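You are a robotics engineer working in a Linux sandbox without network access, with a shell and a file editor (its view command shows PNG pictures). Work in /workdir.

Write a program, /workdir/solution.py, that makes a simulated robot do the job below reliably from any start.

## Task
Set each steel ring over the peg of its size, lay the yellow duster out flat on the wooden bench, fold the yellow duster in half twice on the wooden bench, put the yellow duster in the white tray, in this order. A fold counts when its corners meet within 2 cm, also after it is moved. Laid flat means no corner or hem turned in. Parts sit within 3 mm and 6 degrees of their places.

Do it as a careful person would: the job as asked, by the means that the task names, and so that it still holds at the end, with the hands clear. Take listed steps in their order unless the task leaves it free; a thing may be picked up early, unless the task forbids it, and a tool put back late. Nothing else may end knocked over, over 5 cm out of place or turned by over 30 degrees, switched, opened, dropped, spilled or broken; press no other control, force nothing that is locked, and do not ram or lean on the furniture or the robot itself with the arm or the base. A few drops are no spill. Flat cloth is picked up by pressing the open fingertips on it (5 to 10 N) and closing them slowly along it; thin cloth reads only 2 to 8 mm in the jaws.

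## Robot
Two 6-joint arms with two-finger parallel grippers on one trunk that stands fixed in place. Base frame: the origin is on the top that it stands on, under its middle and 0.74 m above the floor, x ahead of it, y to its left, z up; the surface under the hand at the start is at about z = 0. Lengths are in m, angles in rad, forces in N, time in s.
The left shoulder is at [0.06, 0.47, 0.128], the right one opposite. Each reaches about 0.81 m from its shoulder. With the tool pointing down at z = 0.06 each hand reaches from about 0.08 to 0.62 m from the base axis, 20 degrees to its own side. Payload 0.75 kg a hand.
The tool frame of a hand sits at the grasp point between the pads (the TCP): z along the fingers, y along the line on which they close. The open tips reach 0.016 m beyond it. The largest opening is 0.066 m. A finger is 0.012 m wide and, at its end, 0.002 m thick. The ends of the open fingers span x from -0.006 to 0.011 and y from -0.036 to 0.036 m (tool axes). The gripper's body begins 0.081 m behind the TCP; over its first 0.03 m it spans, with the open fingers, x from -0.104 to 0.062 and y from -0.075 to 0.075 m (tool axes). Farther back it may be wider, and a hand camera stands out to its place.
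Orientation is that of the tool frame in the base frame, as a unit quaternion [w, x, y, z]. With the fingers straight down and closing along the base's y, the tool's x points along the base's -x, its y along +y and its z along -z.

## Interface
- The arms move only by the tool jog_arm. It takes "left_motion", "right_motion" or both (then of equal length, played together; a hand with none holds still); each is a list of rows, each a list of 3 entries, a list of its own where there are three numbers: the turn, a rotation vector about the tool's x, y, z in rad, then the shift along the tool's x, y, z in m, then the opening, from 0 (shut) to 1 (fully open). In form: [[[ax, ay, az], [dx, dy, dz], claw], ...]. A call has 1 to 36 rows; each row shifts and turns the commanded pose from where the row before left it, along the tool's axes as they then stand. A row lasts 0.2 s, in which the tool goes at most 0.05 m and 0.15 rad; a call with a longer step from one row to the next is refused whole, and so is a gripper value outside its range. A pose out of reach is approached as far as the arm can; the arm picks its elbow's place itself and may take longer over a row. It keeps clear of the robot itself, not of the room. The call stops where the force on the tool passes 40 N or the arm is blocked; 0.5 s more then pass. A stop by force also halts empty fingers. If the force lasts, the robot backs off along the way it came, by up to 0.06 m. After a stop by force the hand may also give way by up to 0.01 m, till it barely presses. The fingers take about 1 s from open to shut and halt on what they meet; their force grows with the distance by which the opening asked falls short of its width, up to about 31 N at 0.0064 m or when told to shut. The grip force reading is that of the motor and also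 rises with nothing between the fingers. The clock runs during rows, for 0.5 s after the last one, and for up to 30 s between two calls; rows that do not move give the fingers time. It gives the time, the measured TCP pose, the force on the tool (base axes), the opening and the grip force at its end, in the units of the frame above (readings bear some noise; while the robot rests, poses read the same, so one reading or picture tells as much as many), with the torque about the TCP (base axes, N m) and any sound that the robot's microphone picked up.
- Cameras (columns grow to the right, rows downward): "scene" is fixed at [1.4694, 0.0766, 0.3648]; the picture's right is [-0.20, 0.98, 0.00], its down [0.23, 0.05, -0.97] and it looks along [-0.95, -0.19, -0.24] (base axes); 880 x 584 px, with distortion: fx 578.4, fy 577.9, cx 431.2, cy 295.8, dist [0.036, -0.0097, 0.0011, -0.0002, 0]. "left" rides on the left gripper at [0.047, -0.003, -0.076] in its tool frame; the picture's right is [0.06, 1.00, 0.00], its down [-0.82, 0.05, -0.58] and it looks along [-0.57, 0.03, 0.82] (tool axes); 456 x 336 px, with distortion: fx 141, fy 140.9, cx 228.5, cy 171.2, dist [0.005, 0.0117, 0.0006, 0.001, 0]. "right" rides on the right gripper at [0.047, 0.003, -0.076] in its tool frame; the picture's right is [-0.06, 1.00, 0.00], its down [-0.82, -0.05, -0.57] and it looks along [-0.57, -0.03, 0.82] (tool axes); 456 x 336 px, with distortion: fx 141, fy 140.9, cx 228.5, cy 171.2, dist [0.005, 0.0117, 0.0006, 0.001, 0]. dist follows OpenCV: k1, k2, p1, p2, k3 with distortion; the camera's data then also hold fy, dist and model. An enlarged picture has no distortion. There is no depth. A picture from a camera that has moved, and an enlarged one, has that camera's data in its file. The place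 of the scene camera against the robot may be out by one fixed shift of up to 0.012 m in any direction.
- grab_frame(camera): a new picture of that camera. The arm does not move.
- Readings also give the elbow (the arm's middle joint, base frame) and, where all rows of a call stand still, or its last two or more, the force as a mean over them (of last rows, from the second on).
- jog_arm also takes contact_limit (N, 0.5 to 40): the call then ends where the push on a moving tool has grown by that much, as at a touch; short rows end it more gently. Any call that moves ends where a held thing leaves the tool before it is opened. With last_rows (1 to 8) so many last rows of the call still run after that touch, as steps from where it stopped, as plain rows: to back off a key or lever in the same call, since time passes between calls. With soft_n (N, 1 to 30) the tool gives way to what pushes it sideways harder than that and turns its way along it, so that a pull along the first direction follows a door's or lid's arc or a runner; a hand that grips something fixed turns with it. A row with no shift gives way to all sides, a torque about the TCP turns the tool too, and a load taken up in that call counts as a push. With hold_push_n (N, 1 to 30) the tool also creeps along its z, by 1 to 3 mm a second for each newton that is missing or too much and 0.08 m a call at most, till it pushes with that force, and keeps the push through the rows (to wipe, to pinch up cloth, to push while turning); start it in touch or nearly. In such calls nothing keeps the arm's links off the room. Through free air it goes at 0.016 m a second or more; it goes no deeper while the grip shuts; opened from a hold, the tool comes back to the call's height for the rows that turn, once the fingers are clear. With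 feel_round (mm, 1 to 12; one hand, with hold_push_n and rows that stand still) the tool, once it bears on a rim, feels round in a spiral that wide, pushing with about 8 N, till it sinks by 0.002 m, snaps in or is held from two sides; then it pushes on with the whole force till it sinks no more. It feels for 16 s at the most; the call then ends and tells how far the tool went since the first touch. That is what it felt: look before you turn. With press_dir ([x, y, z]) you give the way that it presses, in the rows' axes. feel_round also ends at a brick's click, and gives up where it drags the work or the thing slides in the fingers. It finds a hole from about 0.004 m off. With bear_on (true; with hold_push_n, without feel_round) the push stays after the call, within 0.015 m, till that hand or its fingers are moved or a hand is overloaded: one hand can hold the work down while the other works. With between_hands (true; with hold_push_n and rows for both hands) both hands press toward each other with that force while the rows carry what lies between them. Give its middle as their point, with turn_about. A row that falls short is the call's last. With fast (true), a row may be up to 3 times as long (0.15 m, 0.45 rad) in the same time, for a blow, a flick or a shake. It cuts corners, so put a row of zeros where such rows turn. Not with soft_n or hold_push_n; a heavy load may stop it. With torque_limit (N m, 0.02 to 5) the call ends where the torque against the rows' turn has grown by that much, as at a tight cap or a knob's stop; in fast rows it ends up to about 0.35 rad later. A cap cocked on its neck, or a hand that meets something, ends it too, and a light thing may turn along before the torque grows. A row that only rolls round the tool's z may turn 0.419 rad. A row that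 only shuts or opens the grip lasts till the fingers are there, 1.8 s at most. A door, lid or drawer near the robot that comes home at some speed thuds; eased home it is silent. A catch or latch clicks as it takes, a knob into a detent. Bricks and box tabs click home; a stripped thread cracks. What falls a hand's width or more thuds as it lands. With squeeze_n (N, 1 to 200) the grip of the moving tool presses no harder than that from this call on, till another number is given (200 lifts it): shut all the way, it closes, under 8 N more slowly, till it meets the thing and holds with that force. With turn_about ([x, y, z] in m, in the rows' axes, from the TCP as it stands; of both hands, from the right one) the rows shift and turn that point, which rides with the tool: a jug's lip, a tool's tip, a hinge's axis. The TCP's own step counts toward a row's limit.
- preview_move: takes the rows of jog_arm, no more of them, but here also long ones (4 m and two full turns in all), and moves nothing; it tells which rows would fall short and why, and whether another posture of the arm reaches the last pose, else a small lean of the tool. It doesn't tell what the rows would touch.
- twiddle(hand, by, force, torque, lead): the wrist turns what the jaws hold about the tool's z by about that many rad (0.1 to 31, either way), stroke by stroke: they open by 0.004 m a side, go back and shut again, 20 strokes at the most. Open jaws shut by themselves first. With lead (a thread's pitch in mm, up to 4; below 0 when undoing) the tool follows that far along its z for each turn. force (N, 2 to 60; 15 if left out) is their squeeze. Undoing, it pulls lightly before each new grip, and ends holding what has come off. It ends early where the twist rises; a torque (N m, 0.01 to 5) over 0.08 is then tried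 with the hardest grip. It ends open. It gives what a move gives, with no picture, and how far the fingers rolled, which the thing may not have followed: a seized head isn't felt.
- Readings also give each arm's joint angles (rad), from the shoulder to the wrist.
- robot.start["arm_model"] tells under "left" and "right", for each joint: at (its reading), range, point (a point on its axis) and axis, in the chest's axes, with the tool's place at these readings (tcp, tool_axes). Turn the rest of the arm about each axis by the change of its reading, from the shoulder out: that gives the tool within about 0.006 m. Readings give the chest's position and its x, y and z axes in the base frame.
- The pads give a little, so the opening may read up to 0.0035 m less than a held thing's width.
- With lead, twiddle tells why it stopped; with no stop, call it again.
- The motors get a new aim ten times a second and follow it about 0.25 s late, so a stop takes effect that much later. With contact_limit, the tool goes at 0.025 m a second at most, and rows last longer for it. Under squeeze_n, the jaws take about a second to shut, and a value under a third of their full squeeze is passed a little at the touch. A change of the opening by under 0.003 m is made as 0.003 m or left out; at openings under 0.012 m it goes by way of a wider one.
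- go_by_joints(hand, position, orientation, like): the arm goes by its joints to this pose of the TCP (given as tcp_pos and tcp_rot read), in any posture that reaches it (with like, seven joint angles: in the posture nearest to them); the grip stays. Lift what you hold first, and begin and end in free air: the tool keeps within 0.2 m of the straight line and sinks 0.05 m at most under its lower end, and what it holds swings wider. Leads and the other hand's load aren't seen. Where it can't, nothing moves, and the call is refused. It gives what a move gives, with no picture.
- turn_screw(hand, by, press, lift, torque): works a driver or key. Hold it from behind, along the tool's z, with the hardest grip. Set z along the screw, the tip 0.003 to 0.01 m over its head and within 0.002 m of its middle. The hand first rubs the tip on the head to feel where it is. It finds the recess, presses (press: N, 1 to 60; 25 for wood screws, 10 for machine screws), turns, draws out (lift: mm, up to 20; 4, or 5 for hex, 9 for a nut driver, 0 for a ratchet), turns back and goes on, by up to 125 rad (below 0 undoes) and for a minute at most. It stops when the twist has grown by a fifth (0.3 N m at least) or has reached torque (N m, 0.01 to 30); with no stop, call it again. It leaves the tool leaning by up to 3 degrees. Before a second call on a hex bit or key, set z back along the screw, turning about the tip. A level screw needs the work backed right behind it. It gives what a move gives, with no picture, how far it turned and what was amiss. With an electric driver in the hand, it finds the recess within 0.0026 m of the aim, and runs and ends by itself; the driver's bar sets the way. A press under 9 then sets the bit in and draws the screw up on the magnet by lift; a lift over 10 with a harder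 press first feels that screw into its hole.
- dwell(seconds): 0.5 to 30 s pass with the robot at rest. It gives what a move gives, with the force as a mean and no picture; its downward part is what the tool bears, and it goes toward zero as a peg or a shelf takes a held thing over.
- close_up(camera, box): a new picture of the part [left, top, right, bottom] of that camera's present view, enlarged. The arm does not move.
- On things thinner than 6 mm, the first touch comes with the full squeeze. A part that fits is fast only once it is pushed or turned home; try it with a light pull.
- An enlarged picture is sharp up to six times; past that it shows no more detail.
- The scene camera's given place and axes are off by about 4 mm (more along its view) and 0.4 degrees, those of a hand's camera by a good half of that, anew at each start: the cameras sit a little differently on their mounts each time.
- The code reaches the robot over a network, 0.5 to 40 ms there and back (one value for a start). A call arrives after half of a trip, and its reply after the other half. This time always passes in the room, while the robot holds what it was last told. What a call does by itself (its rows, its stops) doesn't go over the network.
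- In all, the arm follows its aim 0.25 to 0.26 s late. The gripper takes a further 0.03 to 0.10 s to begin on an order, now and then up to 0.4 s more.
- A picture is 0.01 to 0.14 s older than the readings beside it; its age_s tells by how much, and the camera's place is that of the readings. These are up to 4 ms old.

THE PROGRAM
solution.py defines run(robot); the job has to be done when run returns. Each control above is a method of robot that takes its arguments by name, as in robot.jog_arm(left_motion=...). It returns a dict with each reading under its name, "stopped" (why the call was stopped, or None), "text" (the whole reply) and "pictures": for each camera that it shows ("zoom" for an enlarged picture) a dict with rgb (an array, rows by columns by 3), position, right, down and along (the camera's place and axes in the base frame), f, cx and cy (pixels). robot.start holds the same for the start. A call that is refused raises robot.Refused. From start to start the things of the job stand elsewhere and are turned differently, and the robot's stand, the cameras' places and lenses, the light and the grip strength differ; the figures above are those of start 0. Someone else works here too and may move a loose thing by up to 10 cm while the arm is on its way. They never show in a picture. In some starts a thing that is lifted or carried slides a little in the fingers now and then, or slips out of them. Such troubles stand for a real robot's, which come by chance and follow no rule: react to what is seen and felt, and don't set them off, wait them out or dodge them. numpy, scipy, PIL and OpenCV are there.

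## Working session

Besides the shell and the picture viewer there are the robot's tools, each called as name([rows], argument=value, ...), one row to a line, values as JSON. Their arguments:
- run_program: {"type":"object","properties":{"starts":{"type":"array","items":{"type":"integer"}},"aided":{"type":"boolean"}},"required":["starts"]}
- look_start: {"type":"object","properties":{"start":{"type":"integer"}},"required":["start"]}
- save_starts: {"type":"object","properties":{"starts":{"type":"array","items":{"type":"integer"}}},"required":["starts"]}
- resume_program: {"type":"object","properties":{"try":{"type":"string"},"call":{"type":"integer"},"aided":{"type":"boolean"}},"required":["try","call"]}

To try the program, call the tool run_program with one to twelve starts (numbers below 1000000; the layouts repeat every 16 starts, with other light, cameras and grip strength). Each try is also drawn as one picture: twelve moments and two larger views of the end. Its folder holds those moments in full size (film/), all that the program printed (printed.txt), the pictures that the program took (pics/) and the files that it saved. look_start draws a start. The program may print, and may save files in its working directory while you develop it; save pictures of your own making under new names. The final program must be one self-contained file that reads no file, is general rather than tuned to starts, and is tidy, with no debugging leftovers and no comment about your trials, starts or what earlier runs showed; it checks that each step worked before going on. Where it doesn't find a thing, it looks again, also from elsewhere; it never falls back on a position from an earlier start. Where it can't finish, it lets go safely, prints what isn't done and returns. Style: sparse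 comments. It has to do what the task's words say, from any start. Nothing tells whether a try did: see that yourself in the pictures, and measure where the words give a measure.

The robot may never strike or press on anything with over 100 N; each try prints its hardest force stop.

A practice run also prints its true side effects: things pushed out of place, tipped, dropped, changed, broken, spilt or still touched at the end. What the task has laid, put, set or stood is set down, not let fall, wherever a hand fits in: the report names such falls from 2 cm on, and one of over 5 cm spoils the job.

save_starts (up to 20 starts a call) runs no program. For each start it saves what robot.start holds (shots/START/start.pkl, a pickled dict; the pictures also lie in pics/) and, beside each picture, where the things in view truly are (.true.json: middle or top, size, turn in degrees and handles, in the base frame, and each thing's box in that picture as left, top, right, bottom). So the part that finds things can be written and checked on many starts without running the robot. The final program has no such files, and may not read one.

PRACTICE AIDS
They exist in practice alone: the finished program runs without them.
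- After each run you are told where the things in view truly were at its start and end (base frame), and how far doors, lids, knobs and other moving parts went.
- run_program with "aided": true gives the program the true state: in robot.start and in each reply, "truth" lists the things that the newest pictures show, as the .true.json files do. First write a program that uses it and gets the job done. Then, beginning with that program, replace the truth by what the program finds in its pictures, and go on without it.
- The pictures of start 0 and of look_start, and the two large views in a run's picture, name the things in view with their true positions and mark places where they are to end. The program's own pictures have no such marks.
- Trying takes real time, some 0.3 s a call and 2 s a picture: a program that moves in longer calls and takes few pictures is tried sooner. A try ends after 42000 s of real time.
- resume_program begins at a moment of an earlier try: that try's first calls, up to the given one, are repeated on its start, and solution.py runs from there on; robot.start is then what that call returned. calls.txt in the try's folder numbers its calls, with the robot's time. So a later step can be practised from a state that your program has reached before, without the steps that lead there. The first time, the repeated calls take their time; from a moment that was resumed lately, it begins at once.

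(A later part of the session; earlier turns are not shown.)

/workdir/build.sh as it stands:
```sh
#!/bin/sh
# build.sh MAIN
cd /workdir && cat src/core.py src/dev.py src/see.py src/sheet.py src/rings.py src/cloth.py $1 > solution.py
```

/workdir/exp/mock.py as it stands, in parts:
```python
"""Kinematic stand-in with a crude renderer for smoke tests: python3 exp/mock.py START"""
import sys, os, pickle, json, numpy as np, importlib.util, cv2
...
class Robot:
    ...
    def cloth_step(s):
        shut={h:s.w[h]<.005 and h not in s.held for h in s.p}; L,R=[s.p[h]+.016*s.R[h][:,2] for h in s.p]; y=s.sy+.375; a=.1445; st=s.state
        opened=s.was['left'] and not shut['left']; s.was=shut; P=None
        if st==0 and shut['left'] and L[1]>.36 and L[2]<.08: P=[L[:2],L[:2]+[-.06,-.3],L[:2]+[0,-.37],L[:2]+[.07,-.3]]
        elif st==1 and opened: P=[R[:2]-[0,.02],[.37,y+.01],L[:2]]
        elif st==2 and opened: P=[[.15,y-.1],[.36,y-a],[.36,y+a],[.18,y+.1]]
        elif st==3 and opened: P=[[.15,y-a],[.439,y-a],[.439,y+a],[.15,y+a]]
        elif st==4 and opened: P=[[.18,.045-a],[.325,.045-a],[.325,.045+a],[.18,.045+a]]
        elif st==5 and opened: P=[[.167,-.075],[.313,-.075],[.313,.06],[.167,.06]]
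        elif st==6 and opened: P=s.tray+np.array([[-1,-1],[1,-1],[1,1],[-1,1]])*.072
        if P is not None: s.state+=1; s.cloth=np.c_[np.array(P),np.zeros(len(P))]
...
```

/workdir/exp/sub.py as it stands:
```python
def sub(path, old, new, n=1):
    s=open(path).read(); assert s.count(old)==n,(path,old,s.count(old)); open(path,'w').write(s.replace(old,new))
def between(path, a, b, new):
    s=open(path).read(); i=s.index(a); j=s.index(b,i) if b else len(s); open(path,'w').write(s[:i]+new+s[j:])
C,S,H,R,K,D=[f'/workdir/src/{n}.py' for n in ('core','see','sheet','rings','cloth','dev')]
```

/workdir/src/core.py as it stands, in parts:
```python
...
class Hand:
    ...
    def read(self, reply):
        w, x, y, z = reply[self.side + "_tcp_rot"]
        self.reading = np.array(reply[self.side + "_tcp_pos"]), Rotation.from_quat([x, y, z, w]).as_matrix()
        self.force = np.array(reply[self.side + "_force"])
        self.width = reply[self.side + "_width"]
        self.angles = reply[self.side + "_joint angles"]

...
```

```bash
cd /workdir; sed -n 283,325p src/cloth.py; cat src/dev.py
```

```text
        if hand.width < HOLDS:
            raise Trouble("the duster cannot be pinched there")

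    def set_down(self, poses, outward, style):
        """Lowers what the hands hold to just over {hand: pose}, opens them and tips the raised edge over outward."""
        body = self.body
        lift, legs = STYLES[style]
        poses = {hand: moved(pose, (lift + self.floor[hand]) * UP - 0.55 * lift * outward[hand]) for hand, pose in poses.items()}
        self.follow([{hand: moved(pose, 0.012 * UP) for hand, pose in poses.items()}], speed=0.12)
        self.follow([{hand: moved(pose, (hand.aim - hand.now)[:3]) for hand, pose in poses.items()}], speed=0.08)
        dev_down(body, poses)  # dev
        body.move({hand: hand.aim for hand in poses}, grip=0.014 + max(hand.width for hand in poses))
        legs = [{hand: moved(hand.aim, run * outward[hand] + rise * UP) for hand in poses} for run, rise in legs]
        body.move({hand: [leg[hand] for leg in legs] for hand in poses}, speed=0.08)

    def iron(self, hand, corner):
        """Pins the duster with one finger, skims the other out over a corner and presses its tip flat."""
        DEV['step'] = 'iron'  # dev
        steps = [(width, -V['skim']) for width in np.linspace(0.012, 0.055, 7)]
        for width in V['tamps']:
            steps += 2 * [(width, -V['skim'])] + V['dwell'] * [(width, V['tamp'])]
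        path = [over(hand, corner, level(hand.bearing(corner.tip)), 0.068 - width / 2, lean) for width, lean in steps]
        self.bring(hand, moved(path[0], 0.04 * UP), 0.07, grip=steps[0][0])
        self.press({hand: path[0]}, steps[0][0], 1 + 2 * self.folds, 5.0)
        self.stroke({hand: path}, [width for width, lean in steps])
        log('IRON', hand.side, (corner.tip[:2] * 1000).round(), round(corner.flaw), DEV['info'][hand], hand.force, 'roll', round(hand.now[5], 3), round(path[-1][5], 3))  # dev
        dev_tamp(self.body, hand, corner)  # dev
        self.body.shift(hand, 0.05 * UP, speed=0.1)

    def spread(self, sheet):
        left, right = self.body.hands
        folded, self.folds = self.folds, 0
        pairs, free = [], [corner for corner in sheet.corners if not self.ground(corner.tip)]
        limit = 6.5 if self.held else 4.8
        for ours, theirs in permutations(free, 2):
            hem, length = unit(ours.tip - theirs.tip), norm(ours.tip - theirs.tip)
            facing = min((theirs.edges @ hem).max(), (ours.edges @ -hem).max())
            again = self.held and sheet.area < 0.8 and max(norm(ours.tip - self.held[0]), norm(theirs.tip - self.held[1])) < 0.06
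            if 0.24 < length < 0.31 and hem[1] > -0.1 and facing > 0.9 and max(ours.flaw, theirs.flaw) < limit and not again:
                cost = ours.flaw + theirs.flaw + 100 * max(0.0, SIDE - 0.005 - length) + 2 * (1 - hem[1]) - 4 * (ours.tip + theirs.tip)[0]
                if (max(strain(left, ours, -hem), strain(right, theirs, hem)) < 0.6
                        and room(left.balls(over(left, ours, -hem, 0.03)), right.balls(over(right, theirs, hem, 0.03))) > 0.01):
                    pairs.append((cost, ours, theirs))
import os, time, pickle, traceback
_LOG = open('log.txt', 'w', buffering=1)
_T0 = time.time()
DEV = {'truth': None, 'pics': 0, 't': 0, 'tag': '', 'n': 0}
START = int(os.getcwd().split('start')[-1].split('_')[0])
NAMES = {'eight': 8, 'twelve': 12, 'sixteen': 16, 'twenty': 20, 'twenty-four': 24, 'thirty': 30}
def log(*a):
    with np.printoptions(precision=4, suppress=True, linewidth=220):
        print(*a, file=_LOG)
def dev_note(body, r, rows=None, options=None):
    dev_merge(r); dt = r['time'] - DEV['t']; DEV['t'] = r['time']; DEV['n'] += 1
    DEV['read'] = {k: v for k, v in r.items() if k not in ('pictures', 'truth', 'text')}
    if time.time() - _T0 > DEV.get('limit', 1e9): raise SystemExit
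    extra = [l[:200] for l in r['text'].split('\n') if not l.startswith(('left_', 'right_', 'chest', 'time', 'left joints allow', 'right joints allow', 'stops so far', 'truth'))]
    s = f"  [{time.time()-_T0:.0f}s t={r['time']:.1f} #{DEV['n']}]"
    for h in body.hands:
        if rows is None or h.side + '_motion' in rows:
            a = h.aim; e = (h.now - a) * 1000
            s += f" {h.side[0].upper()} {np.round(a,3).tolist()} e {np.round(e[:3],1).tolist()}{np.round(e[3:]).astype(int).tolist()} F {h.force.tolist()} w {h.width*1000:.1f}"
    log(s, *extra)
    with open('moves.pkl', 'ab') as f:
        pickle.dump(dict(r={k: v for k, v in r.items() if k not in ('pictures', 'truth')}, sent={h.side: h.sent for h in body.hands}, rows=rows, options=options), f)
def dev_truth(name):
    T = [t for t in (DEV['truth'] or []) if name in t['name']]
    return T[0] if T else None
def dev_ring(bore):
    T = [t for t in (DEV['truth'] or []) if 'setting ring' in t['name'] and NAMES[t['name'].split()[0]] == bore]
    return T[0] if T else None
def dev_peg(bore):
    T = dev_truth('ring stand')
    return None if T is None else at(T['centre'], PEG_TOP) + [PEG_PLACE[bore] - 0.12, 0, 0]
def dev_cloth(tag=''):
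    T = dev_truth('yellow duster')
    if T is None: return None
    c = np.array(T['own_corners'])
    log('DUSTER', tag, 'open', T['lies_open'], 'top', T['top_z'], 'own', T['own_corners'], 'sides', np.linalg.norm(c-np.roll(c,-1,0),axis=1).round(3), 'diag', np.linalg.norm(c[:2]-c[2:],axis=1).round(3))
    return T
def dev_pic(reply, name, box, body):
    p = list(reply['pictures'].values())[0]
    dev_merge(reply); DEV['n'] += 1
    e = dict(cam=name, box=box, tag=DEV['tag'], pic=dict(p, rgb=None), truth=reply.get('truth'), t=DEV['t'], n=DEV['pics'],
             read=DEV.get('read'), png=cv2.imencode('.png', p['rgb'])[1].tobytes())
    if name != 'scene': e['errors'] = getattr(body, name).errors.copy()
    with open('log.pkl', 'ab') as f: pickle.dump(e, f)
    log('  pic', DEV['pics'], name, DEV['tag']); DEV['pics'] += 1
def dev_merge(r):
    DEV['truth'] = list({t['name']: t for t in (DEV['truth'] or []) + (r.get('truth') or [])}.values())
def dev_marks(R):
    log('MARKS stand', R.stand.place if R.stand else None, {b: (((m.place[:3] - dev_ring(b)['centre'] - [0, 0, .007]) * 1000).round().tolist() if dev_ring(b) else m.place[:3].round(3).tolist()) for b, m in R.loose.items()})
    for h in R.body.hands: log('   errors', h.side, (h.errors * 1000).round(1))
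def dev_grasp(hand, ring, pose):
    T = dev_ring(ring.bore)
    log('GRASP', hand.side, ring.bore, ring.middle, 'tilt', round(np.degrees(ring.tilt)), 'swing', round(np.degrees(pose[3] - hand.bearing(pose))), 'tool', round(np.degrees(pose[4])), *([] if not T else ['err', ((ring.middle - T['centre']) * 1000).round(1), T['tilt']]))
def dev_held(hand, held, ring, peg):
    T = dev_ring(ring.bore); P = dev_peg(ring.bore); seen = Held(hand, ring)
    log('HELD', ring.bore, 'score', round(ring.score, 2), 'was', (held.middle * 1000).round(1), round(np.degrees(held.tilt), 1), 'seen', (seen.middle * 1000).round(1), round(np.degrees(seen.tilt), 1), 'lean', np.degrees(ring.lean).round(1),
        *([] if not T or P is None else ['relerr', ((ring.middle - peg - T['centre'] + P) * 1000).round(1), 'ringz', round((ring.middle[2] - T['centre'][2]) * 1000, 1), 'tilt', T['tilt']]))
def dev_over(R, hand, held, peg):
    T = dev_ring(held.bore); P = dev_peg(held.bore)
    if T and P is not None: log('OVER', held.bore, ((T['centre'] - P) * 1000).round(1), T['tilt'])
def dev_placed(view, ring, peg):
    T = dev_ring(ring.bore); P = dev_peg(ring.bore)
    log('PLACED', ring.bore, 'score', round(ring.score, 2), 'off', ((view.ground(view.project(ring.top), SEAT + THICK) - peg) * 1000).round(1)[:2], 'z', round(ring.top[2] * 1000, 1), 'tilt', round(np.degrees(ring.tilt), 1), *([] if not T or P is None else ['true', ((T['centre'] - P) * 1000).round(1), T['tilt']]))
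def dev_scene(body, P, zoom, tag):
    ref = body.robot.start['pictures']['scene']; q = (np.array(P) - ref['position']) @ np.array([ref['right'], ref['down'], ref['along']]).T
    size = np.array(ref['rgb'].shape[1::-1]); c = np.clip(ref['f'] * q[:2] / q[2] + [ref['cx'], ref['cy']] - size / zoom / 2, 0, size - size / zoom)
    box = np.r_[c, c + size / zoom].astype(int).tolist(); DEV['tag'] = tag
    dev_pic(body.robot.close_up(camera='scene', box=box), 'scene', box, body)
DEV.update(step='', lays=0)
V = {}
def dev_cloth(tag=''):
    T = dev_truth('yellow duster')
    if T is None: return None
    c = np.array(T['own_corners'])
    log('DUSTER', tag, 'open', T['lies_open'], 'top', T['top_z'], 'own', (c * 1000).round().astype(int).tolist(), 'sides', (np.linalg.norm(c-np.roll(c,-1,0),axis=1) * 1000).round().astype(int), 'diag', (np.linalg.norm(c[:2]-c[2:],axis=1) * 1000).round().astype(int))
    return T
def dev_sheet(D, sheet):
    c = sheet.squared()
    log('SHEET', f"t={DEV['t']:.0f} folds", D.folds, 'sm', int(D.smoothed), 'area %.3f' % sheet.area, sheet.whole, 'box', (sides(sheet.frame())[:2] * 1000).round(), 'sides', (sides(c) * 1000).round(), 'blunt', [round(float(k.flaw)) for k in c], 'all', [(int(k.tip[0] * 1000), int(k.tip[1] * 1000), round(float(k.flaw), 1)) for k in sheet.corners])
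    dev_cloth('sheet')
    if D.folds == 2:
        DEV['tag'] = 'zoom2'; D.body.picture(D.body.left, c[0].tip + 0.015 * c[0].inward, 6.0)
    if D.folds or sheet.area > 0.9: dev_scene(D.body, sheet.middle, 2.6 + D.folds, f'state{D.folds}')
def dev_measure(D, sheet, rough, c):
    T = dev_truth('yellow duster'); P = np.array([k.tip for k in c]); extra = []
    if T and not D.folds:
        o = np.array(T['own_corners']); o = o[[norm(o - p).argmin() for p in P]]; d = (P - o)[:, :2]
        extra = ['own', [int(norm(np.array(T['own_corners']) - p).argmin()) for p in P], 'z', (o[:, 2] * 1000).round().astype(int).tolist(), 'err', (d * 1000).round().astype(int).tolist()]
    log('MEASURE', D.folds, 'blunt', [round(float(k.flaw)) for k in c], 'sides', (sides(c) * 1000).round().astype(int).tolist(), 'dents', [round(sheet.hem(s).max() * 1000) for s in range(4)],
        'moved', ((P - [k.tip for k in rough])[:, :2] * 1000).round().astype(int).tolist(), *extra)
def dev_tamp(body, hand, corner):
    DEV['tag'] = 'tamp'; body.picture(hand, corner.tip + 0.01 * corner.inward, 2.0); T = dev_truth('yellow duster')
    if T: o = np.array(T['own_corners']); k = norm(o - corner.tip).argmin(); log('TAMP own', k, 'z', round(o[k, 2] * 1000))
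def dev_tip(hand, guess, seen):
    log('TIP', DEV['tag'], hand.side, (guess.tip[:2] * 1000).round(), *([None] if seen is None else ['moved', ((seen.tip - guess.tip)[:2] * 1000).round(), 'in', round(np.degrees(heading(seen.inward))), 'flaw', round(seen.flaw, 1), seen.parts.round(1)]))
def dev_pinch(body, hand, opening, info):
    DEV['tag'] = 'up ' + DEV['step']; body.picture(hand, hand.tips - 0.03 * UP, 2.2)
    log('PINCH', DEV['step'], hand.side, round(opening * 1000), info, 'w', round(hand.width * 1000, 1), 'OK' if hand.width > 0.0008 else 'FAIL')
    T = dev_truth('yellow duster')
    if T: log('   corners from tips', ((np.array(T['own_corners']) - hand.tips) * 1000).round().astype(int).tolist())
def dev_down(body, poses):
    for h, p in poses.items(): log('DOWN', DEV['step'], h.side, ((h.now - p)[:3] * 1000).round(1), h.force, 'w', round(h.width * 1000, 1))
    dev_scene(body, np.mean([h.tips for h in poses], 0) + [0.05, 0, 0], 3, 'down ' + DEV['step']); dev_cloth('down ' + DEV['step'])
def dev_hang(body):
    tag = DEV['tag']; dev_scene(body, np.mean([h.tips for h in body.hands if h.grip < 0.1], 0) - 0.13 * UP, 2.2, 'hang ' + DEV['step']); dev_cloth('hang ' + DEV['step']); DEV['tag'] = tag
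def dev_spread():
    T = dev_truth('yellow duster')
    if T is None: return 0
    c = np.array(T['own_corners']); return norm(c[:, None] - c).max()
def dev_packet(tag, body=None, point=None, *extra):
    if body is not None: dev_scene(body, point, 5, 'packet ' + tag)
    T = dev_truth('yellow duster')
    if T: log('PACKET', DEV['step'], tag, 'own', (np.array(T['own_corners']) * 1000).round().astype(int).tolist(), 'spread', round(dev_spread() * 1000), 'open', T['lies_open'], 'top', T['top_z'], *extra)
def dev_corner(D, guess, tag, z=0.0):
    hand = D.body.left; corner = D.closely(guess, hand.bearing(guess.tip), z=z)[1]
    DEV['tag'] = 'zoom ' + tag; D.body.picture(hand, corner.tip + 0.015 * corner.inward, 4.5)
    dev_packet(tag, D.body, corner.tip + 0.05 * corner.inward, 'tip', (corner.tip[:2] * 1000).round().tolist(), 'flaw', round(corner.flaw)); return corner
def dev_beak(D, corner, z=0.0):
    hand = D.body.left; DEV['step'] = 'beak'; D.nip(corner, V['beak'], z)
    D.body.shift(hand, 0.006 * UP, speed=0.06); D.body.move({hand: hand.aim}, grip=0.03); D.body.shift(hand, 0.06 * UP, speed=0.08)
    corner = dev_corner(D, corner, 'beaked', z); D.iron(hand, corner); return dev_corner(D, corner, 'ironed2', z)
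def dev_tidy(D, sheet):
    if D.smoothed: return
    D.smoothed = True; DEV['step'] = 'tidy'; corner = dev_corner(D, sheet.squared()[0], 'laid')
    D.iron(D.body.left, corner); corner = dev_corner(D, corner, 'ironed')
    if 0.017 < dev_spread() < 0.06: dev_beak(D, corner)
def dev_again(D, way):
    guess = Corner(D.tray[:3] - 0.095 * way, [turn(0.25 * np.pi * UP) @ way, turn(-0.25 * np.pi * UP) @ way])
    with suppress(Trouble):
        DEV['step'] = 'tray'; corner = dev_corner(D, guess, 'stowed', 0.003)
        if 0.017 < dev_spread() < 0.06: dev_beak(D, corner, 0.003)
```

```bash
cd /workdir; cat src/sheet.py; cat src/core.py
```

```text
SIDE = 0.289
TRAY = 0.11
RIM = 0.022
BLUR = 1.3
INSET = 0.02


def angle_between(a, b):
    """The turn about z that takes a to b, from 0 to a full turn."""
    return np.arctan2(np.cross(a, b)[..., 2], (a * b).sum(-1)) % (2 * np.pi)


def swept(outline):
    return np.cross(outline, np.roll(outline, -1, 0))[:, 2].sum() / 2


def colours(view, centre, half):
    """Places round a point with their yellowness, warmth and light as against the bench's wood."""
    places, logs, valid = view.plan(centre, half)
    hue, red = yellowness(logs), logs[..., 0] - logs[..., 1]
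    wood = valid & (red > 0.08) & (abs(hue) < 0.22)
    measures = np.stack([hue, logs[..., 0] - logs[..., 2], logs.mean(2)])
    usual = np.median(measures[:, wood], 1) if wood.sum() > 200 else np.array([0.0, 0.6, 4.8])
    shown = view.inside(view.project(places))
    yellow = shown & (hue - usual[0] > 0.18) & (red > -0.08) & (logs.max(2) > np.where(valid, 3.9, 4.5))
    plain = shown & (measures[1] - usual[1] > -0.15) & (measures[2] - usual[2] > -0.35)
    return (places, valid | yellow | plain, yellow, *(measures - usual[:, None, None]))


class Corner:
    """A place on the duster's outline: its tip, the two edges that leave it, and how unlike a bare corner it is."""

    def __init__(self, tip, edges, flaw=0.0):
        self.tip, self.edges, self.flaw = at(tip, 0.0), np.array(edges), flaw
        self.inward = unit(self.edges.sum(0))

    def beside(self, way, distance):
        """The place that far along the edge which runs most nearly that way."""
        along = self.edges[(self.edges @ way).argmax()]
        inward = unit(self.inward - along * (self.inward @ along))
        return Corner(self.tip + along * distance, [inward, inward], self.flaw) if distance else self


class Sheet:
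    """The duster as one picture shows it from above."""

    def __init__(self, view, centre, half, z=0.002):
        self.view, self.z = view, z
        self.places, valid, yellow, hue, warmth, light = colours(view, at(centre, z), half)
        self.cloth = cv2.morphologyEx(yellow.astype(np.uint8), cv2.MORPH_OPEN, np.ones((3, 3)))
        contours = cv2.findContours(self.cloth, cv2.RETR_EXTERNAL, cv2.CHAIN_APPROX_NONE)[0]
        contour = max(contours, key=cv2.contourArea, default=None)
        if contour is None or cv2.contourArea(contour) * GRID ** 2 < 0.0008:
            raise Trouble("the duster is not to be seen")
        points = gaussian_filter1d(self.places[contour[::-1, 0, 1], contour[::-1, 0, 0]] * [1, 1, 0], 1, axis=0, mode="wrap")
        points = np.r_[points, points[:1]]
        run = np.r_[0, np.cumsum(norm(np.diff(points, axis=0)))]
        outline = np.stack([np.interp(np.arange(0, run[-1], 0.001), run, column) for column in points.T], 1)
        outline = outline[::int(np.sign(swept(outline)))]
        inward = np.cross(UP, unit(np.roll(outline, -4, 0) - np.roll(outline, 4, 0)))
        self.outline = outline + inward * (BLUR * view.pixel(centre) - GRID / 2)
        self.area = swept(self.outline) / SIDE ** 2
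        self.middle = (outline.min(0) + outline.max(0)) / 2
        self.hidden = cv2.dilate(np.pad(~valid[1:-1, 1:-1], 1, constant_values=True).astype(np.uint8), np.ones((7, 7)))
        self.whole = self.value(self.hidden, self.outline).mean() < 0.02
        self.foreign = valid & ((hue < -0.3) | (warmth < -0.33)) & ~yellow
        smooth = cv2.GaussianBlur(light, (0, 0), 1.0)
        self.rough = np.hypot(*np.gradient(smooth)) * cv2.erode(self.cloth, np.ones((7, 7)))
        fine, coarse = (angle_between(*(np.roll(self.outline, way * span, 0) - self.outline for way in (-1, 1))) for span in (20, 40))
        sharp = -1.5 * fine - coarse
        found = (sharp == maximum_filter(sharp, 51, mode="wrap")) & ((fine < 2.25) | (coarse < 2.35))
        self.corners = [self.corner(index) for index in np.flatnonzero(found & (self.value(self.hidden, self.outline) == 0))]

    def value(self, image, points):
        cells = np.clip(np.round((points - self.places[0, 0]) / GRID).astype(int), 0, len(image) - 1)
        return image[cells[..., 0], cells[..., 1]]

    def corner(self, index):
        tip = self.outline[index]
        sides = [self.outline[(index + way * np.arange(6, 36)) % len(self.outline)] for way in (1, -1)]
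        edges = np.array([unit(side[-10:].mean(0) - side[:10].mean(0)) for side in sides])
        crook = max(np.ptp(np.cross(side, edge)[:, 2]) for side, edge in zip(sides, edges))
        meeting = np.linalg.lstsq(np.cross(UP, edges)[:, :2], [np.cross(UP, edge) @ side.mean(0) for side, edge in zip(sides, edges)], rcond=0.1)[0]
        blunt = norm(meeting - tip[:2])
        corner = Corner(meeting if blunt < 0.005 else tip, edges)
        inside = tip + np.mgrid[0.004:0.03:0.002, 0.004:0.03:0.002].T @ edges
        outside = tip - 0.011 * corner.inward + np.r_[0.004 * ROUND, 0.009 * ROUND]
        corner.parts = np.array([abs(angle_between(*edges) - np.pi / 2) / 0.3, crook / 0.004, min(2.0, max(0.0, blunt - 0.003) / 0.004),
                                 min(3.0, np.percentile(self.value(self.rough, inside), 95) / 0.03),
                                 4 * min(1.0, 4 * self.value(self.foreign, outside).mean()), 6 * self.value(self.cloth, outside).mean()])
        corner.flaw = corner.parts.sum()
        return corner

    def deepest(self, ground):
        """The place farthest inside the outline, on ground as low as can be."""
        depths = cv2.distanceTransform(self.cloth, cv2.DIST_L2, 5) * GRID
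        place = self.places.reshape(-1, 3)[(depths / (1 + 400 * ground(self.places))).argmax()]
        return at(place, ground(place))

    def near(self, point, reach):
        """The best corner within reach of the point, if there is one."""
        close = [corner for corner in self.corners if norm(corner.tip - point) < reach]
        return min(close, key=lambda corner: corner.flaw + 4 * norm(corner.tip - point) / reach, default=None)

    def beside(self, corner, way, distance):
        """The place on the outline that far from a corner, along the edge which runs most nearly that way."""
        place = corner.beside(way, distance)
        along = np.cross(UP, place.inward)
        depths, runs = (self.outline - place.tip) @ place.inward, (self.outline - place.tip) @ along
        near = (abs(runs) < distance - 0.012) & (abs(depths) < 0.02) & (self.value(self.hidden, self.outline) == 0)
        close = near & (abs(runs) < 0.008)
        if close.sum() < 8:
            return place
        inward = unit(place.inward - np.clip(np.polyfit(runs[near], depths[near], 1)[0], -0.15, 0.15) * along)
        return Corner(place.tip + depths[close].min() * place.inward, [inward, inward], corner.flaw)

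    def square(self, guess):
        """The place near a guess where two straight edges would meet; its flaw is how many millimetres the tip falls short."""
        tip, shown = guess.tip, self.outline[self.value(self.hidden, self.outline) == 0]
        for band in (0.03, 0.015, 0.008):
            for along, aside in (guess.edges, guess.edges[::-1]):
                runs, depths = (shown - tip) @ along, (shown - tip) @ aside
                near = (abs(runs - 0.05) < 0.025) & (abs(depths) < band)
                if near.sum() < 15:
                    return None
                tip = tip + np.median(depths[near]) * aside
        return Corner(tip, guess.edges, 1000 * min((shown[norm(shown - tip) < 0.06] - tip) @ guess.inward, default=0.06))

    def squared(self):
        return [self.square(corner) or corner for corner in self.frame()]

    def hem(self, side):
        """How far the outline lies inside one of the four sides, from near one end of it to near the other."""
        first, second = np.roll(self.squared(), -side)[:2]
        along = unit(second.tip - first.tip)
        runs, depths = (self.outline - first.tip) @ along, (self.outline - first.tip) @ np.cross(UP, along)
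        return np.array([min(depths[abs(runs - run) < 0.004], default=0.0) for run in np.linspace(0.03, norm(second.tip - first.tip) - 0.03, 21)])

    def frame(self):
        """The corners of the rectangle round it: near right, far right, far left, near left."""
        box = np.c_[cv2.boxPoints(cv2.minAreaRect(self.outline[:, :2].astype(np.float32))), np.zeros(4)]
        box = box[np.argsort([heading(point - box.mean(0)) for point in box])]
        return [Corner(box[i], unit(box[[i - 3, i - 1]] - box[i]), 99.0) for i in range(4)]


def halving(sheet, corners, side, depth=INSET):
    """The place that far inside the middle of the right, far, left or near side."""
    first, second = corners[side].tip, corners[side - 3].tip
    return (first + second) / 2 + (depth + sheet.hem(side)[10]) * np.cross(UP, unit(second - first))


def sides(corners):
    """Lengths of the right, far, left and near side."""
    tips = np.array([corner.tip for corner in corners])
    return norm(np.roll(tips, -1, 0) - tips)


def find_tray(view, centre, half):
    """[x, y, z, yaw] of the white square with the tray's size that stands out best from the wood."""
    places, valid, yellow, hue, warmth, light = colours(view, at(centre, RIM), half)
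    white = (valid & (warmth < -0.28) & (light > -0.15))[::3, ::3].astype(np.float32)
    wood = (valid & ~yellow & (warmth > -0.2))[::3, ::3].astype(np.float32)
    offsets = np.mgrid[-42:43, -42:43].transpose(1, 2, 0) * 3 * GRID
    trials = []
    for yaw in np.radians(np.arange(-45, 45, 5)):
        out = abs(offsets @ turn(yaw * UP)[:2, :2]).max(-1) - TRAY
        inner, outer = (out < 0) & (out > -0.03), (out > 0.003) & (out < 0.018)
        score = sum(cv2.filter2D(image, -1, (mask / mask.sum()).astype(np.float32), borderType=cv2.BORDER_CONSTANT)
                    for image, mask in ((white - wood, inner), (0.5 * wood - white, outer)))
        trials.append((score.max(), yaw, places[::3, ::3].reshape(-1, 3)[score.argmax()]))
    score, yaw, place = max(trials, key=lambda trial: trial[0])
    log('   tray', round(float(score), 2), place, round(np.degrees(yaw)))  # dev
    return np.r_[at(place, 0.0), yaw] if score > 0.75 else None
from contextlib import contextmanager, suppress
from itertools import permutations

import cv2
import numpy as np
from scipy.ndimage import gaussian_filter1d, maximum_filter
from scipy.optimize import least_squares
from scipy.spatial.transform import Rotation

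UP = np.array([0.0, 0.0, 1.0])
DOWN = np.diag([-1.0, 1.0, -1.0])
TIP = 0.016
JAW = 0.066
TILT, ROLL, BOTH = (1, 0), (0, 1), (1, 1)
UPPER_ARM, FOREARM, WRIST = 0.306, 0.3, 0.2
# Expected errors of an arm: six joint offsets, its base's shift, its camera's turn and shift.
ARM_ERRORS = np.r_[[0.011] * 3, [0.035] * 3, [0.004] * 3, [0.005] * 3, [0.002] * 3]
# How far each joint rests from its command: by its load, and to either side by its friction.
SAG = np.array([0.0, 0.018, 0.003, 0.0, 0.004, 0.002])
PLAY = np.array([0.007, 0.022, 0.025, 0.02, 0.014, 0.013])
# Balls that cover a gripper: their places in tool axes and their radii.
BULK = np.array([[0, 0.022, -0.015, 0.025], [0, -0.022, -0.015, 0.025], [0, 0.038, -0.085, 0.038], [0, -0.038, -0.085, 0.038],
                 [0.025, 0, -0.09, 0.038], [-0.07, 0, -0.1, 0.036], [0, 0, -0.15, 0.05]])


class Trouble(Exception):
    """A step could not be done."""


def turn(vector):
    return Rotation.from_rotvec(vector).as_matrix()


def turn_of(matrix):
    return Rotation.from_matrix(matrix).as_rotvec()


def norm(v):
    return np.linalg.norm(v, axis=-1)


def unit(v):
    return v / np.maximum(norm(v), 1e-9)[..., None]


def limited(v, length):
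    return v * length / max(length, norm(v))


def wrap(angle):
    return (angle + np.pi) % (2 * np.pi) - np.pi


def heading(v):
    return np.arctan2(v[1], v[0])


def level(angle):
    return np.array([np.cos(angle), np.sin(angle), 0.0])


def at(point, z):
    return np.array([point[0], point[1], z])


def moved(pose, shift):
    return np.r_[pose[:3] + shift, pose[3:]]


def axes_of(pose):
    """Tool axes of a pose [x, y, z, yaw, tilt, roll]; tilt points the fingers ahead."""
    return Rotation.from_euler("ZYX", [pose[3], -pose[4], pose[5]]).as_matrix() @ DOWN


def eye(distance, angle=0.09):
    """A point in the hand camera's clear view, in tool axes."""
    return np.array([0.047 - distance * np.sin(angle), 0.0, distance * np.cos(angle) - 0.076])


def room(ours, theirs):
    return (norm(ours[:, None, :3] - theirs[:, :3]) - ours[:, None, 3] - theirs[:, 3]).min()


class Hand:
    """One arm. Poses are true ones; `errors` ties them to what the motors read."""

    def __init__(self, side, start):
        self.side = side
        self.sign = 1 if side == "left" else -1
        self.shoulder = np.array(start["chest position"]) + start["arm_model"][side]["point"][1]
        self.errors = np.zeros(len(ARM_ERRORS))
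        self.read(start)
        self.sent = self.reading
        self.home = [*self.angles[:6], 0.0]
        self.adrift = False
        self.grip = 1.0
        self.lens = start["pictures"][side]
        pos, rot = self.reading
        axes = np.c_[self.lens["right"], self.lens["down"], self.lens["along"]]
        self.mount = (self.lens["position"] - pos) @ rot, Rotation.from_matrix(rot.T @ axes).as_matrix()

    def read(self, reply):
        w, x, y, z = reply[self.side + "_tcp_rot"]
        self.reading = np.array(reply[self.side + "_tcp_pos"]), Rotation.from_quat([x, y, z, w]).as_matrix()
        self.force = np.array(reply[self.side + "_force"])
        self.width = reply[self.side + "_width"]
        self.angles = reply[self.side + "_joint angles"]

    def joints(self, pos, rot):
        """Points and axes of the six joints."""
        wrist = pos - WRIST * rot[:, 2]
        span = wrist - self.shoulder
        side = level(heading(span) + np.pi / 2)
        lift = np.arccos(min(1.0, (UPPER_ARM ** 2 + span @ span - FOREARM ** 2) / (2 * UPPER_ARM * norm(span))))
        elbow = self.shoulder + UPPER_ARM * turn(-lift * side) @ unit(span)
        fore = unit(wrist - elbow)
        return (np.array([self.shoulder, self.shoulder, elbow, wrist, wrist, wrist]),
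                np.array([UP, side, side, fore, unit(np.cross(fore, rot[:, 2])), rot[:, 2]]))

    def true(self, pos, rot):
        points, axes = self.joints(pos, rot)
        shifted = pos
        for point, axis, offset in zip(points[::-1], axes[::-1], self.errors[5::-1]):
            swing = turn(axis * offset)
            shifted, rot = point + swing @ (shifted - point), swing @ rot
        return shifted + self.errors[6:9], rot

    def as_read(self, pose):
        wanted = axes_of(pose)
        pos, rot = pose[:3], wanted
        for _ in range(3):
            true_pos, true_rot = self.true(pos, rot)
            pos, rot = pos + pose[:3] - true_pos, wanted @ true_rot.T @ rot
        return pos, rot

    def pose_of(self, reading):
        pos, rot = self.true(*reading)
        yaw, pitch, roll = Rotation.from_matrix(rot @ DOWN).as_euler("ZYX")
        return np.r_[pos, self.bearing(pos) + wrap(yaw - self.bearing(pos)), -pitch, roll]

    @property
    def now(self):
        return self.pose_of(self.reading)

    @property
    def aim(self):
        return self.pose_of(self.sent)

    @property
    def tips(self):
        pos, rot = self.true(*self.reading)
        return pos + TIP * rot[:, 2]

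    @property
    def rest(self):
        return self.pose(np.array([0.3, 0.33 * self.sign, 0.23]))

    def camera(self, reading):
        pos, rot = self.true(*reading)
        return pos + rot @ (self.mount[0] + self.errors[12:]), rot @ turn(self.errors[9:12]) @ self.mount[1]

    def bearing(self, point):
        return heading(np.asarray(point)[:2] - self.shoulder[:2])

    def reaches(self, pose, spare=0.012):
        pos, rot = self.as_read(pose)
        points, axes = self.joints(pos, rot)
        return (norm(points[3] - self.shoulder) < UPPER_ARM + FOREARM - spare
                and points[2, 2] - self.shoulder[2] > 0.048 + spare
                and axes[3] @ axes[5] > np.cos(2.19 - 6 * spare))

    def pose(self, point, yaw=None, tilt=0.0, spot=(0.0, 0.0, 0.0), spare=0.012, roll=0.0, give=TILT):
        """A pose with the tool's spot at the point, which gives in tilt or roll as far as the reach needs."""
        bearing = self.bearing(point)
        yaw = bearing if yaw is None else bearing + wrap(yaw - bearing)
        way = unit(level(bearing - yaw)[:2] * give)
        for extra in np.arange(0, 1.3, 0.04):
            pose = np.r_[point, yaw, np.array([tilt, roll]) + extra * way]
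            pose[:3] -= axes_of(pose) @ spot
            if self.reaches(pose, spare):
                return pose
        raise Trouble(f"the {self.side} hand does not reach {np.round(point, 2)}")

    def balls(self, pose):
        """[x, y, z, radius] of balls that cover the gripper and the forearm."""
        rot = axes_of(pose)
        elbow, wrist = self.joints(pose[:3], rot)[0][2:4]
        return np.r_[np.c_[pose[:3] + BULK[:, :3] @ rot.T, BULK[:, 3]], np.c_[np.linspace(wrist, elbow, 6), np.full(6, 0.05)]]

    def rates(self, pose):
        """Change of the pose with each joint."""
        points, axes = self.joints(*self.as_read(pose))
        angles = np.c_[UP, -level(pose[3] + np.pi / 2), -axes_of(pose)[:, 0]]
        return np.r_[np.cross(axes, pose[:3] - points).T, np.linalg.solve(angles, axes.T)]

    def row(self, pose, grip):
        """The row from the commanded pose to this one, drawn in where it lies beyond the arm's length."""
        last_pos, last_rot = self.sent
        pos, rot = self.as_read(pose)
        span = pos - WRIST * rot[:, 2] - self.shoulder
        furthest = np.sqrt(max(0.01, (UPPER_ARM + FOREARM - 0.0015) ** 2 - span[2] ** 2))
        pos = pos - max(0.0, norm(span[:2]) - furthest) * level(heading(span))
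        swing, step = limited(turn_of(last_rot.T @ rot), 0.149), limited((pos - last_pos) @ last_rot, 0.0495)
        self.sent, self.grip = (last_pos + last_rot @ step, last_rot @ turn(swing)), float(grip)
        return [swing.tolist(), step.tolist(), self.grip]


class Body:
    """Moves the hands, keeps track of their commanded poses and takes their pictures."""

    def __init__(self, robot):
        self.robot = robot
        self.left = Hand("left", robot.start)
        self.right = Hand("right", robot.start)
        self.hands = (self.left, self.right)
        self.stopped = False

    def other(self, hand):
        return self.right if hand is self.left else self.left

    def note(self, reply):
        for hand in self.hands:
            hand.read(reply)
        return reply

    def play(self, tracks, **options):
        """Runs {hand: [(pose, grip), ...]}, a row an entry. False if it did not run as asked."""
        for first in range(0, len(next(iter(tracks.values()))), 36):
            rows = {hand.side + "_motion": [hand.row(*step) for step in track[first:first + 36]]
                    for hand, track in tracks.items()}
            try:
                reply = self.note(self.robot.jog_arm(**rows, **options))
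            except self.robot.Refused as refusal:
                for hand in tracks:
                    hand.sent, hand.adrift = hand.reading, True
                raise Trouble(f"a move was refused: {refusal}") from None
            dev_note(self, reply, rows, options)  # dev
            self.stopped = bool(reply["stopped"])
            if self.stopped or "out of reach" in reply["text"]:
                lost = [hand for hand in tracks if self.stopped or norm((hand.now - hand.aim)[:3]) > 0.03]
                for hand in tracks:
                    hand.adrift = True
                    hand.sent = hand.reading if hand in lost else hand.sent
                if lost:
                    return False
        return True

    def anchor(self, hand, pose, like):
        """Goes by the joints, which also makes the arm's commanded pose known again after a stop."""
        pos, rot = hand.as_read(pose)
        orientation = np.roll(Rotation.from_matrix(rot).as_quat(), 1).tolist()
        with suppress(self.robot.Refused):
            reply = self.note(self.robot.go_by_joints(hand=hand.side, position=pos.tolist(), orientation=orientation, like=like))
            hand.sent, hand.adrift = (pos, rot), False
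            dev_note(self, reply)  # dev

    def move(self, goals, speed=0.22, grip=None, hold=0, **options):
        """Moves {hand: pose or list of poses} together on straight legs."""
        paths = {hand: np.vstack([hand.aim, poses]) for hand, poses in goals.items()}
        tracks = {hand: [] for hand in goals}
        for leg in range(1, len(next(iter(paths.values())))):
            steps = [path[leg] - path[leg - 1] for path in paths.values()]
            rows = int(max(max(norm(step[:3]) / (0.2 * speed), norm(step[3:]) / 0.125) for step in steps)) + 1
            for hand, path in paths.items():
                opening = hand.grip if grip is None else min(1.0, grip / JAW)
                tracks[hand] += [(pose, opening) for pose in np.linspace(path[leg - 1], path[leg], rows + 1)[1:]]
        return self.play({hand: track + track[-1:] * hold for hand, track in tracks.items()}, **options)

    def shift(self, hand, shift, **options):
        return self.move({hand: moved(hand.aim, shift)}, **options)

    def rise(self, hand, z):
        """Goes straight up until the readings show the height."""
        for _ in range(3):
            if hand.now[2] < z:
                self.shift(hand, (z + 0.015 - hand.now[2]) * UP, speed=0.1)

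    def turns(self, legs):
        """Who goes when: both hands at once, or one after the other where that leaves them more room."""
        if len(legs) == 1:
            return [legs]
        left, right = ([hand.balls(pose) for pose in np.linspace(*legs[hand][:2], 9)] for hand in self.hands)
        rooms = np.array([[room(ours, theirs) for theirs in right] for ours in left])
        orders = [(rooms.diagonal().min() + 0.005, [self.hands]),
                  (min(rooms[:, 0].min(), rooms[-1].min()), [[self.left], [self.right]]),
                  (min(rooms[0].min(), rooms[:, -1].min()), [[self.right], [self.left]])]
        if orders[0][0] < 0.03: log('   rooms', [round(o[0] * 1000) for o in orders])  # dev
        return max(orders, key=lambda order: min(order[0], 0.03))[1]

    def travel(self, goals, height=0.09, **options):
        """Goes to {hand: pose} at no less than the height, and makes up for a stop on the way."""
        def raised(pose):
            return moved(pose, max(0.0, height - pose[2]) * UP)

        for _ in range(3):
            for hand in goals:
                if abs(hand.angles[4]) > 2.3 or hand.angles[5] < 0:
                    log('UNWIND', hand.side, hand.angles)  # dev
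                    self.anchor(hand, hand.pose(at(hand.shoulder + 0.4 * level(hand.bearing(hand.now)), 0.24)), hand.home)
            legs = {hand: [raised(hand.aim), raised(goal), goal] for hand, goal in goals.items()}
            for hands in self.turns(legs):
                if not self.move({hand: legs[hand] for hand in hands}, **options):
                    break
            if all(norm((hand.now - goal)[:3]) < 0.03 for hand, goal in goals.items()):
                for hand, goal in goals.items():
                    if hand.adrift and goal[2] > 0.085:
                        self.anchor(hand, goal, hand.angles)
                return
            for hand in goals:
                hand.sent, hand.adrift = hand.reading, True
        raise Trouble("an arm is held up")

    def alone(self, hand, goal, height, **options):
        """Travels with one hand while the other gets out of the way."""
        other = self.other(hand)
        if other.sign * other.aim[1] > 0.3:
            self.travel({hand: goal}, height, **options)
        elif hand.width < hand.grip * JAW + 0.005:
            self.travel({other: other.rest, hand: goal}, height, **options)
        else:
            self.travel({other: other.rest})
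            self.travel({hand: goal}, height, **options)

    def ease(self, goals, tolerance, **options):
        """Comes down on {hand: pose} with each joint's friction taken up the way that a further descent needs."""
        leads, backs = {}, {}
        for hand, goal in goals.items():
            rates = hand.rates(goal)
            sinking = np.linalg.solve(rates, [0, 0, -1, 0, 0, 0])
            ways = np.where(sinking < -0.1, -1.0, 1.0)
            leads[hand] = rates @ (ways * PLAY - SAG)
            backs[hand] = -rates @ (2.4 * ways * PLAY + 0.006 * sinking)
        for _ in range(3):
            self.move({hand: [goal + leads[hand] + share * backs[hand] for share in (1.2, 0.25)]
                       for hand, goal in goals.items()}, speed=0.14, **options)
            self.move({hand: goal + hand.aim - hand.now for hand, goal in goals.items()}, speed=0.05)
            leads = {hand: hand.aim - hand.now for hand in goals}
            for hand, goal in goals.items(): log('   ease', (hand.now - goal) * 1000)  # dev
            if all(norm((hand.now - goal)[:3] * [1, 1, 0.3]) < tolerance for hand, goal in goals.items()):
                return True
        return False

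    def picture(self, hand, point, zoom):
        """An enlarged picture from the hand's camera, centred on the point as far as it can be."""
        pos, rot = hand.camera(hand.reading)
        local = (point - pos) @ rot
        size = np.array(hand.lens["rgb"].shape[1::-1])
        middle = hand.lens["f"] * local[:2] / max(local[2], 0.01) + [hand.lens["cx"], hand.lens["cy"]]
        corner = np.clip(middle - size / zoom / 2, 0, size - size / zoom)
        box = np.r_[corner, corner + size / zoom].astype(int).tolist()
        reply = self.robot.close_up(camera=hand.side, box=box)
        dev_pic(reply, hand.side, box, self)  # dev
        return View(reply["pictures"]["zoom"], hand)
```

```bash
cd /workdir; python3 - <<'E'
exec(open('exp/sub.py').read())
sub('exp/mock.py',"P=[[.18,.045-a],[.325,.045-a],[.325,.045+a],[.18,.045+a]]","m=max(.1,y-.02); P=[[.265,m-a],[.41,m-a],[.41,m+a],[.265,m+a]]")
sub('exp/mock.py',"P=[[.167,-.075],[.313,-.075],[.313,.06],[.167,.06]]","m=max(.1,y-.02); P=[[.265,m-a],[.41,m-a],[.41,m],[.265,m]]")
E
sh build.sh exp/m1.py; time python3 exp/mock.py 128 137; for s in 128 137; do grep -a "TROUBLE\|Traceback\|DONE\|PINCH\|TARGET\|SHEET\|PACKET" /tmp/mock/000_start$s/log.txt | cut -c1-200; done
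```

```text
128 time 372 calls 359 pics 122 cpu 15 rings 6 cloth state 7
137 time 361 calls 347 pics 118 cpu 15 rings 6 cloth state 7
SHEET t=129 folds 0 sm 0 area 0.167 True box [117. 148.] sides [109. 124. 112. 128.] blunt [-5, 11, 7, -6] all [(475, 52, 1.3), (546, 131, 1.7), (495, 222, 0.7), (386, 172, 1.1)]
PINCH first left 36 step 1.3 off [ 0.  -0.  -0.4] roll 0/36 tilt 0.00 F 12.0 w 3.5 OK
PINCH trail right 33 step 1.3 off [ 0.  -0.  -0.4] roll 0/39 tilt 0.00 F 12.0 w 3.5 OK
PINCH apex left 33 step 1.3 off [ 0.  -0.   0.3] roll 0/-39 tilt 0.00 F 12.0 w 3.5 OK
SHEET t=210 folds 0 sm 0 area 0.572 True box [211. 287.] sides [211. 265. 187. 256.] blunt [99, -6, -7, 13] all [(148, -25, 0.7), (360, -70, 1.4), (358, 217, 1.2), (180, 174, 1.7)]
PINCH pair left 33 step 1.3 off [ 0. -0.  1.] roll -0/-39 tilt 0.00 F 12.0 w 3.5 OK
PINCH pair right 33 step 1.3 off [ 0.  -0.   0.3] roll 0/39 tilt 0.00 F 12.0 w 3.5 OK
SHEET t=261 folds 0 sm 0 area 1.003 True box [292. 292.] sides [290. 290. 287. 290.] blunt [1, 1, 1, 1] all [(148, -71, 0.8), (439, -72, 0.9), (438, 218, 0.3), (150, 218, 0.3)]
PINCH fold1 left 45 off [-0.  -0.   1.7] roll -0/-6 tilt 0.00 F 12.0 w 3.5 OK
PINCH fold1 right 45 off [-0. -0.  1.] roll -0/4 tilt 0.00 F 12.0 w 3.5 OK
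SHEET t=292 folds 1 sm 0 area 0.497 True box [146. 288.] sides [146. 287. 144. 288.] blunt [2, 2, 1, 1] all [(263, -41, 0.2), (409, -42, 0.3), (407, 244, 0.7), (264, 245, 0.2)]
PINCH fold2 left 42 step 1.8 off [-0.   0.   0.7] roll 0/-43 tilt 0.00 F 12.0 w 3.5 OK
PACKET fold2 mid own [[460, 45, 1], [412, 153, 1], [454, 189, 1], [581, 144, 1]] spread 169 open 0.23 top 0.054
TARGET (array([0.4, 1.9, 0. ]), 1) place [60.  0.  0.] tips [ 0.2641 -0.044   0.    ] [0.2642 0.2454 0.    ]
SHEET t=323 folds 2 sm 0 area 0.243 True box [143. 142.] sides [143. 142. 143. 142.] blunt [1, 1, 1, 2] all [(265, -41, 0.1), (408, -41, 0.1), (408, 100, 0.1), (267, 100, 0.6)]
PACKET tidy laid own [[460, 45, 1], [412, 153, 1], [454, 189, 1], [581, 144, 1]] spread 169 open 0.23 top 0.054 tip [266.0, -42.0] flaw 1
PACKET iron ironed own [[460, 45, 1], [412, 153, 1], [454, 189, 1], [581, 144, 1]] spread 169 open 0.23 top 0.054 tip [265.0, -43.0] flaw 1
PACKET stow shut own [[460, 45, 1], [412, 153, 1], [454, 189, 1], [581, 144, 1]] spread 169 open 0.23 top 0.054 1 off [-0.   0.   0.1] roll 0/0 tilt 0.00 F 12.0 w 3.5
PINCH stow left 66 off [-0.   0.   0.1] roll 0/0 tilt 0.00 F 12.0 w 3.5 OK
PACKET stow up own [[460, 45, 1], [412, 153, 1], [454, 189, 1], [581, 144, 1]] spread 169 open 0.23 top 0.054
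PACKET stow tow own [[460, 45, 1], [412, 153, 1], [454, 189, 1], [581, 144, 1]] spread 169 open 0.23 top 0.054
PACKET tray stowed own [[460, 45, 1], [412, 153, 1], [454, 189, 1], [581, 144, 1]] spread 169 open 0.23 top 0.054 tip [512.0, 289.0] flaw 1
SHEET t=372 folds 2 sm 1 area 0.237 True box [142. 142.] sides [142. 140. 140. 140.] blunt [1, 1, 1, 1] all [(511, 289, 4.3), (653, 287, 4.7), (653, 429, 4.2), (512, 429, 4.1)]
DONE True 371.69999999999965
SHEET t=132 folds 0 sm 0 area 0.169 True box [119. 149.] sides [110. 124. 114. 129.] blunt [-5, 12, 6, -6] all [(472, 108, 1.3), (543, 190, 1.8), (492, 280, 0.8), (382, 229, 1.2)]
PINCH first left 36 step 1.3 off [ 0. -0.  2.] roll 0/36 tilt 0.00 F 12.0 w 3.5 OK
PINCH trail right 33 step 1.3 off [ 0.   0.  -0.4] roll 0/39 tilt 0.00 F 12.0 w 3.5 OK
PINCH apex left 33 step 1.3 off [ 0.  -0.   0.3] roll 0/-39 tilt 0.00 F 12.0 w 3.5 OK
SHEET t=200 folds 0 sm 0 area 0.573 True box [211. 286.] sides [207. 266. 187. 224.] blunt [6, -5, -7, 13] all [(148, 74, 0.7), (360, 30, 1.3), (358, 318, 1.1), (179, 274, 1.9)]
PINCH pair left 33 step 1.3 off [ 0. -0.  1.] roll 0/-39 tilt 0.00 F 12.0 w 3.5 OK
PINCH pair right 33 step 1.3 off [-0.  -0.   0.3] roll 0/39 tilt 0.00 F 12.0 w 3.5 OK
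SHEET t=251 folds 0 sm 0 area 1.002 True box [292. 290.] sides [291. 289. 289. 289.] blunt [2, 1, 1, 1] all [(148, 28, 1.1), (439, 31, 1.0), (438, 319, 0.3), (149, 319, 0.4)]
PINCH fold1 left 45 off [ 0.  -0.   1.7] roll 0/-7 tilt 0.00 F 12.0 w 3.5 OK
PINCH fold1 right 45 off [0. 0. 1.] roll -0/4 tilt 0.00 F 12.0 w 3.5 OK
SHEET t=283 folds 1 sm 0 area 0.496 True box [146. 287.] sides [146. 287. 144. 287.] blunt [1, 2, 1, 1] all [(264, 11, 0.3), (410, 11, 0.3), (409, 298, 0.3), (264, 298, 0.3)]
PINCH fold2 left 48 step 1.8 off [0.  0.  0.7] roll 0/-38 tilt 0.00 F 12.0 w 3.5 OK
PACKET fold2 mid own [[486, 109, 1], [410, 197, 1], [433, 237, 3], [566, 216, 3]] spread 157 open 0.27 top 0.052
TARGET (array([0.4, 0.4, 0. ]), 1) place [60.  0.  0.] tips [0.265  0.0113 0.    ] [0.2654 0.2993 0.    ]
SHEET t=313 folds 2 sm 0 area 0.243 True box [143. 143.] sides [143. 142. 143. 142.] blunt [1, 1, 1, 1] all [(265, 12, 0.1), (409, 12, 0.1), (409, 155, 0.6), (265, 153, 0.1)]
PACKET tidy laid own [[486, 109, 1], [410, 197, 1], [433, 237, 3], [566, 216, 3]] spread 157 open 0.27 top 0.052 tip [265.0, 12.0] flaw 1
PACKET iron ironed own [[486, 109, 1], [410, 197, 1], [433, 237, 3], [566, 216, 3]] spread 157 open 0.27 top 0.052 tip [266.0, 11.0] flaw 1
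PACKET stow shut own [[486, 109, 1], [410, 197, 1], [433, 237, 3], [566, 216, 3]] spread 157 open 0.27 top 0.052 1 off [0. 0. 2.] roll 0/0 tilt 0.00 F 12.0 w 3.5
PINCH stow left 66 off [0. 0. 2.] roll 0/0 tilt 0.00 F 12.0 w 3.5 OK
PACKET stow up own [[486, 109, 1], [410, 197, 1], [433, 237, 3], [566, 216, 3]] spread 157 open 0.27 top 0.052
PACKET stow tow own [[486, 109, 1], [410, 197, 1], [433, 237, 3], [566, 216, 3]] spread 157 open 0.27 top 0.052
PACKET tray stowed own [[486, 109, 1], [410, 197, 1], [433, 237, 3], [566, 216, 3]] spread 157 open 0.27 top 0.052 tip [524.0, 397.0] flaw 1
SHEET t=361 folds 2 sm 1 area 0.238 True box [142. 140.] sides [142. 140. 142. 140.] blunt [1, 1, 1, 1] all [(524, 397, 4.3), (666, 397, 4.5), (666, 537, 4.5), (524, 537, 4.2)]
DONE True 361.0999999999996
real	0m30.644s
user	0m30.377s
sys	0m0.671s
```

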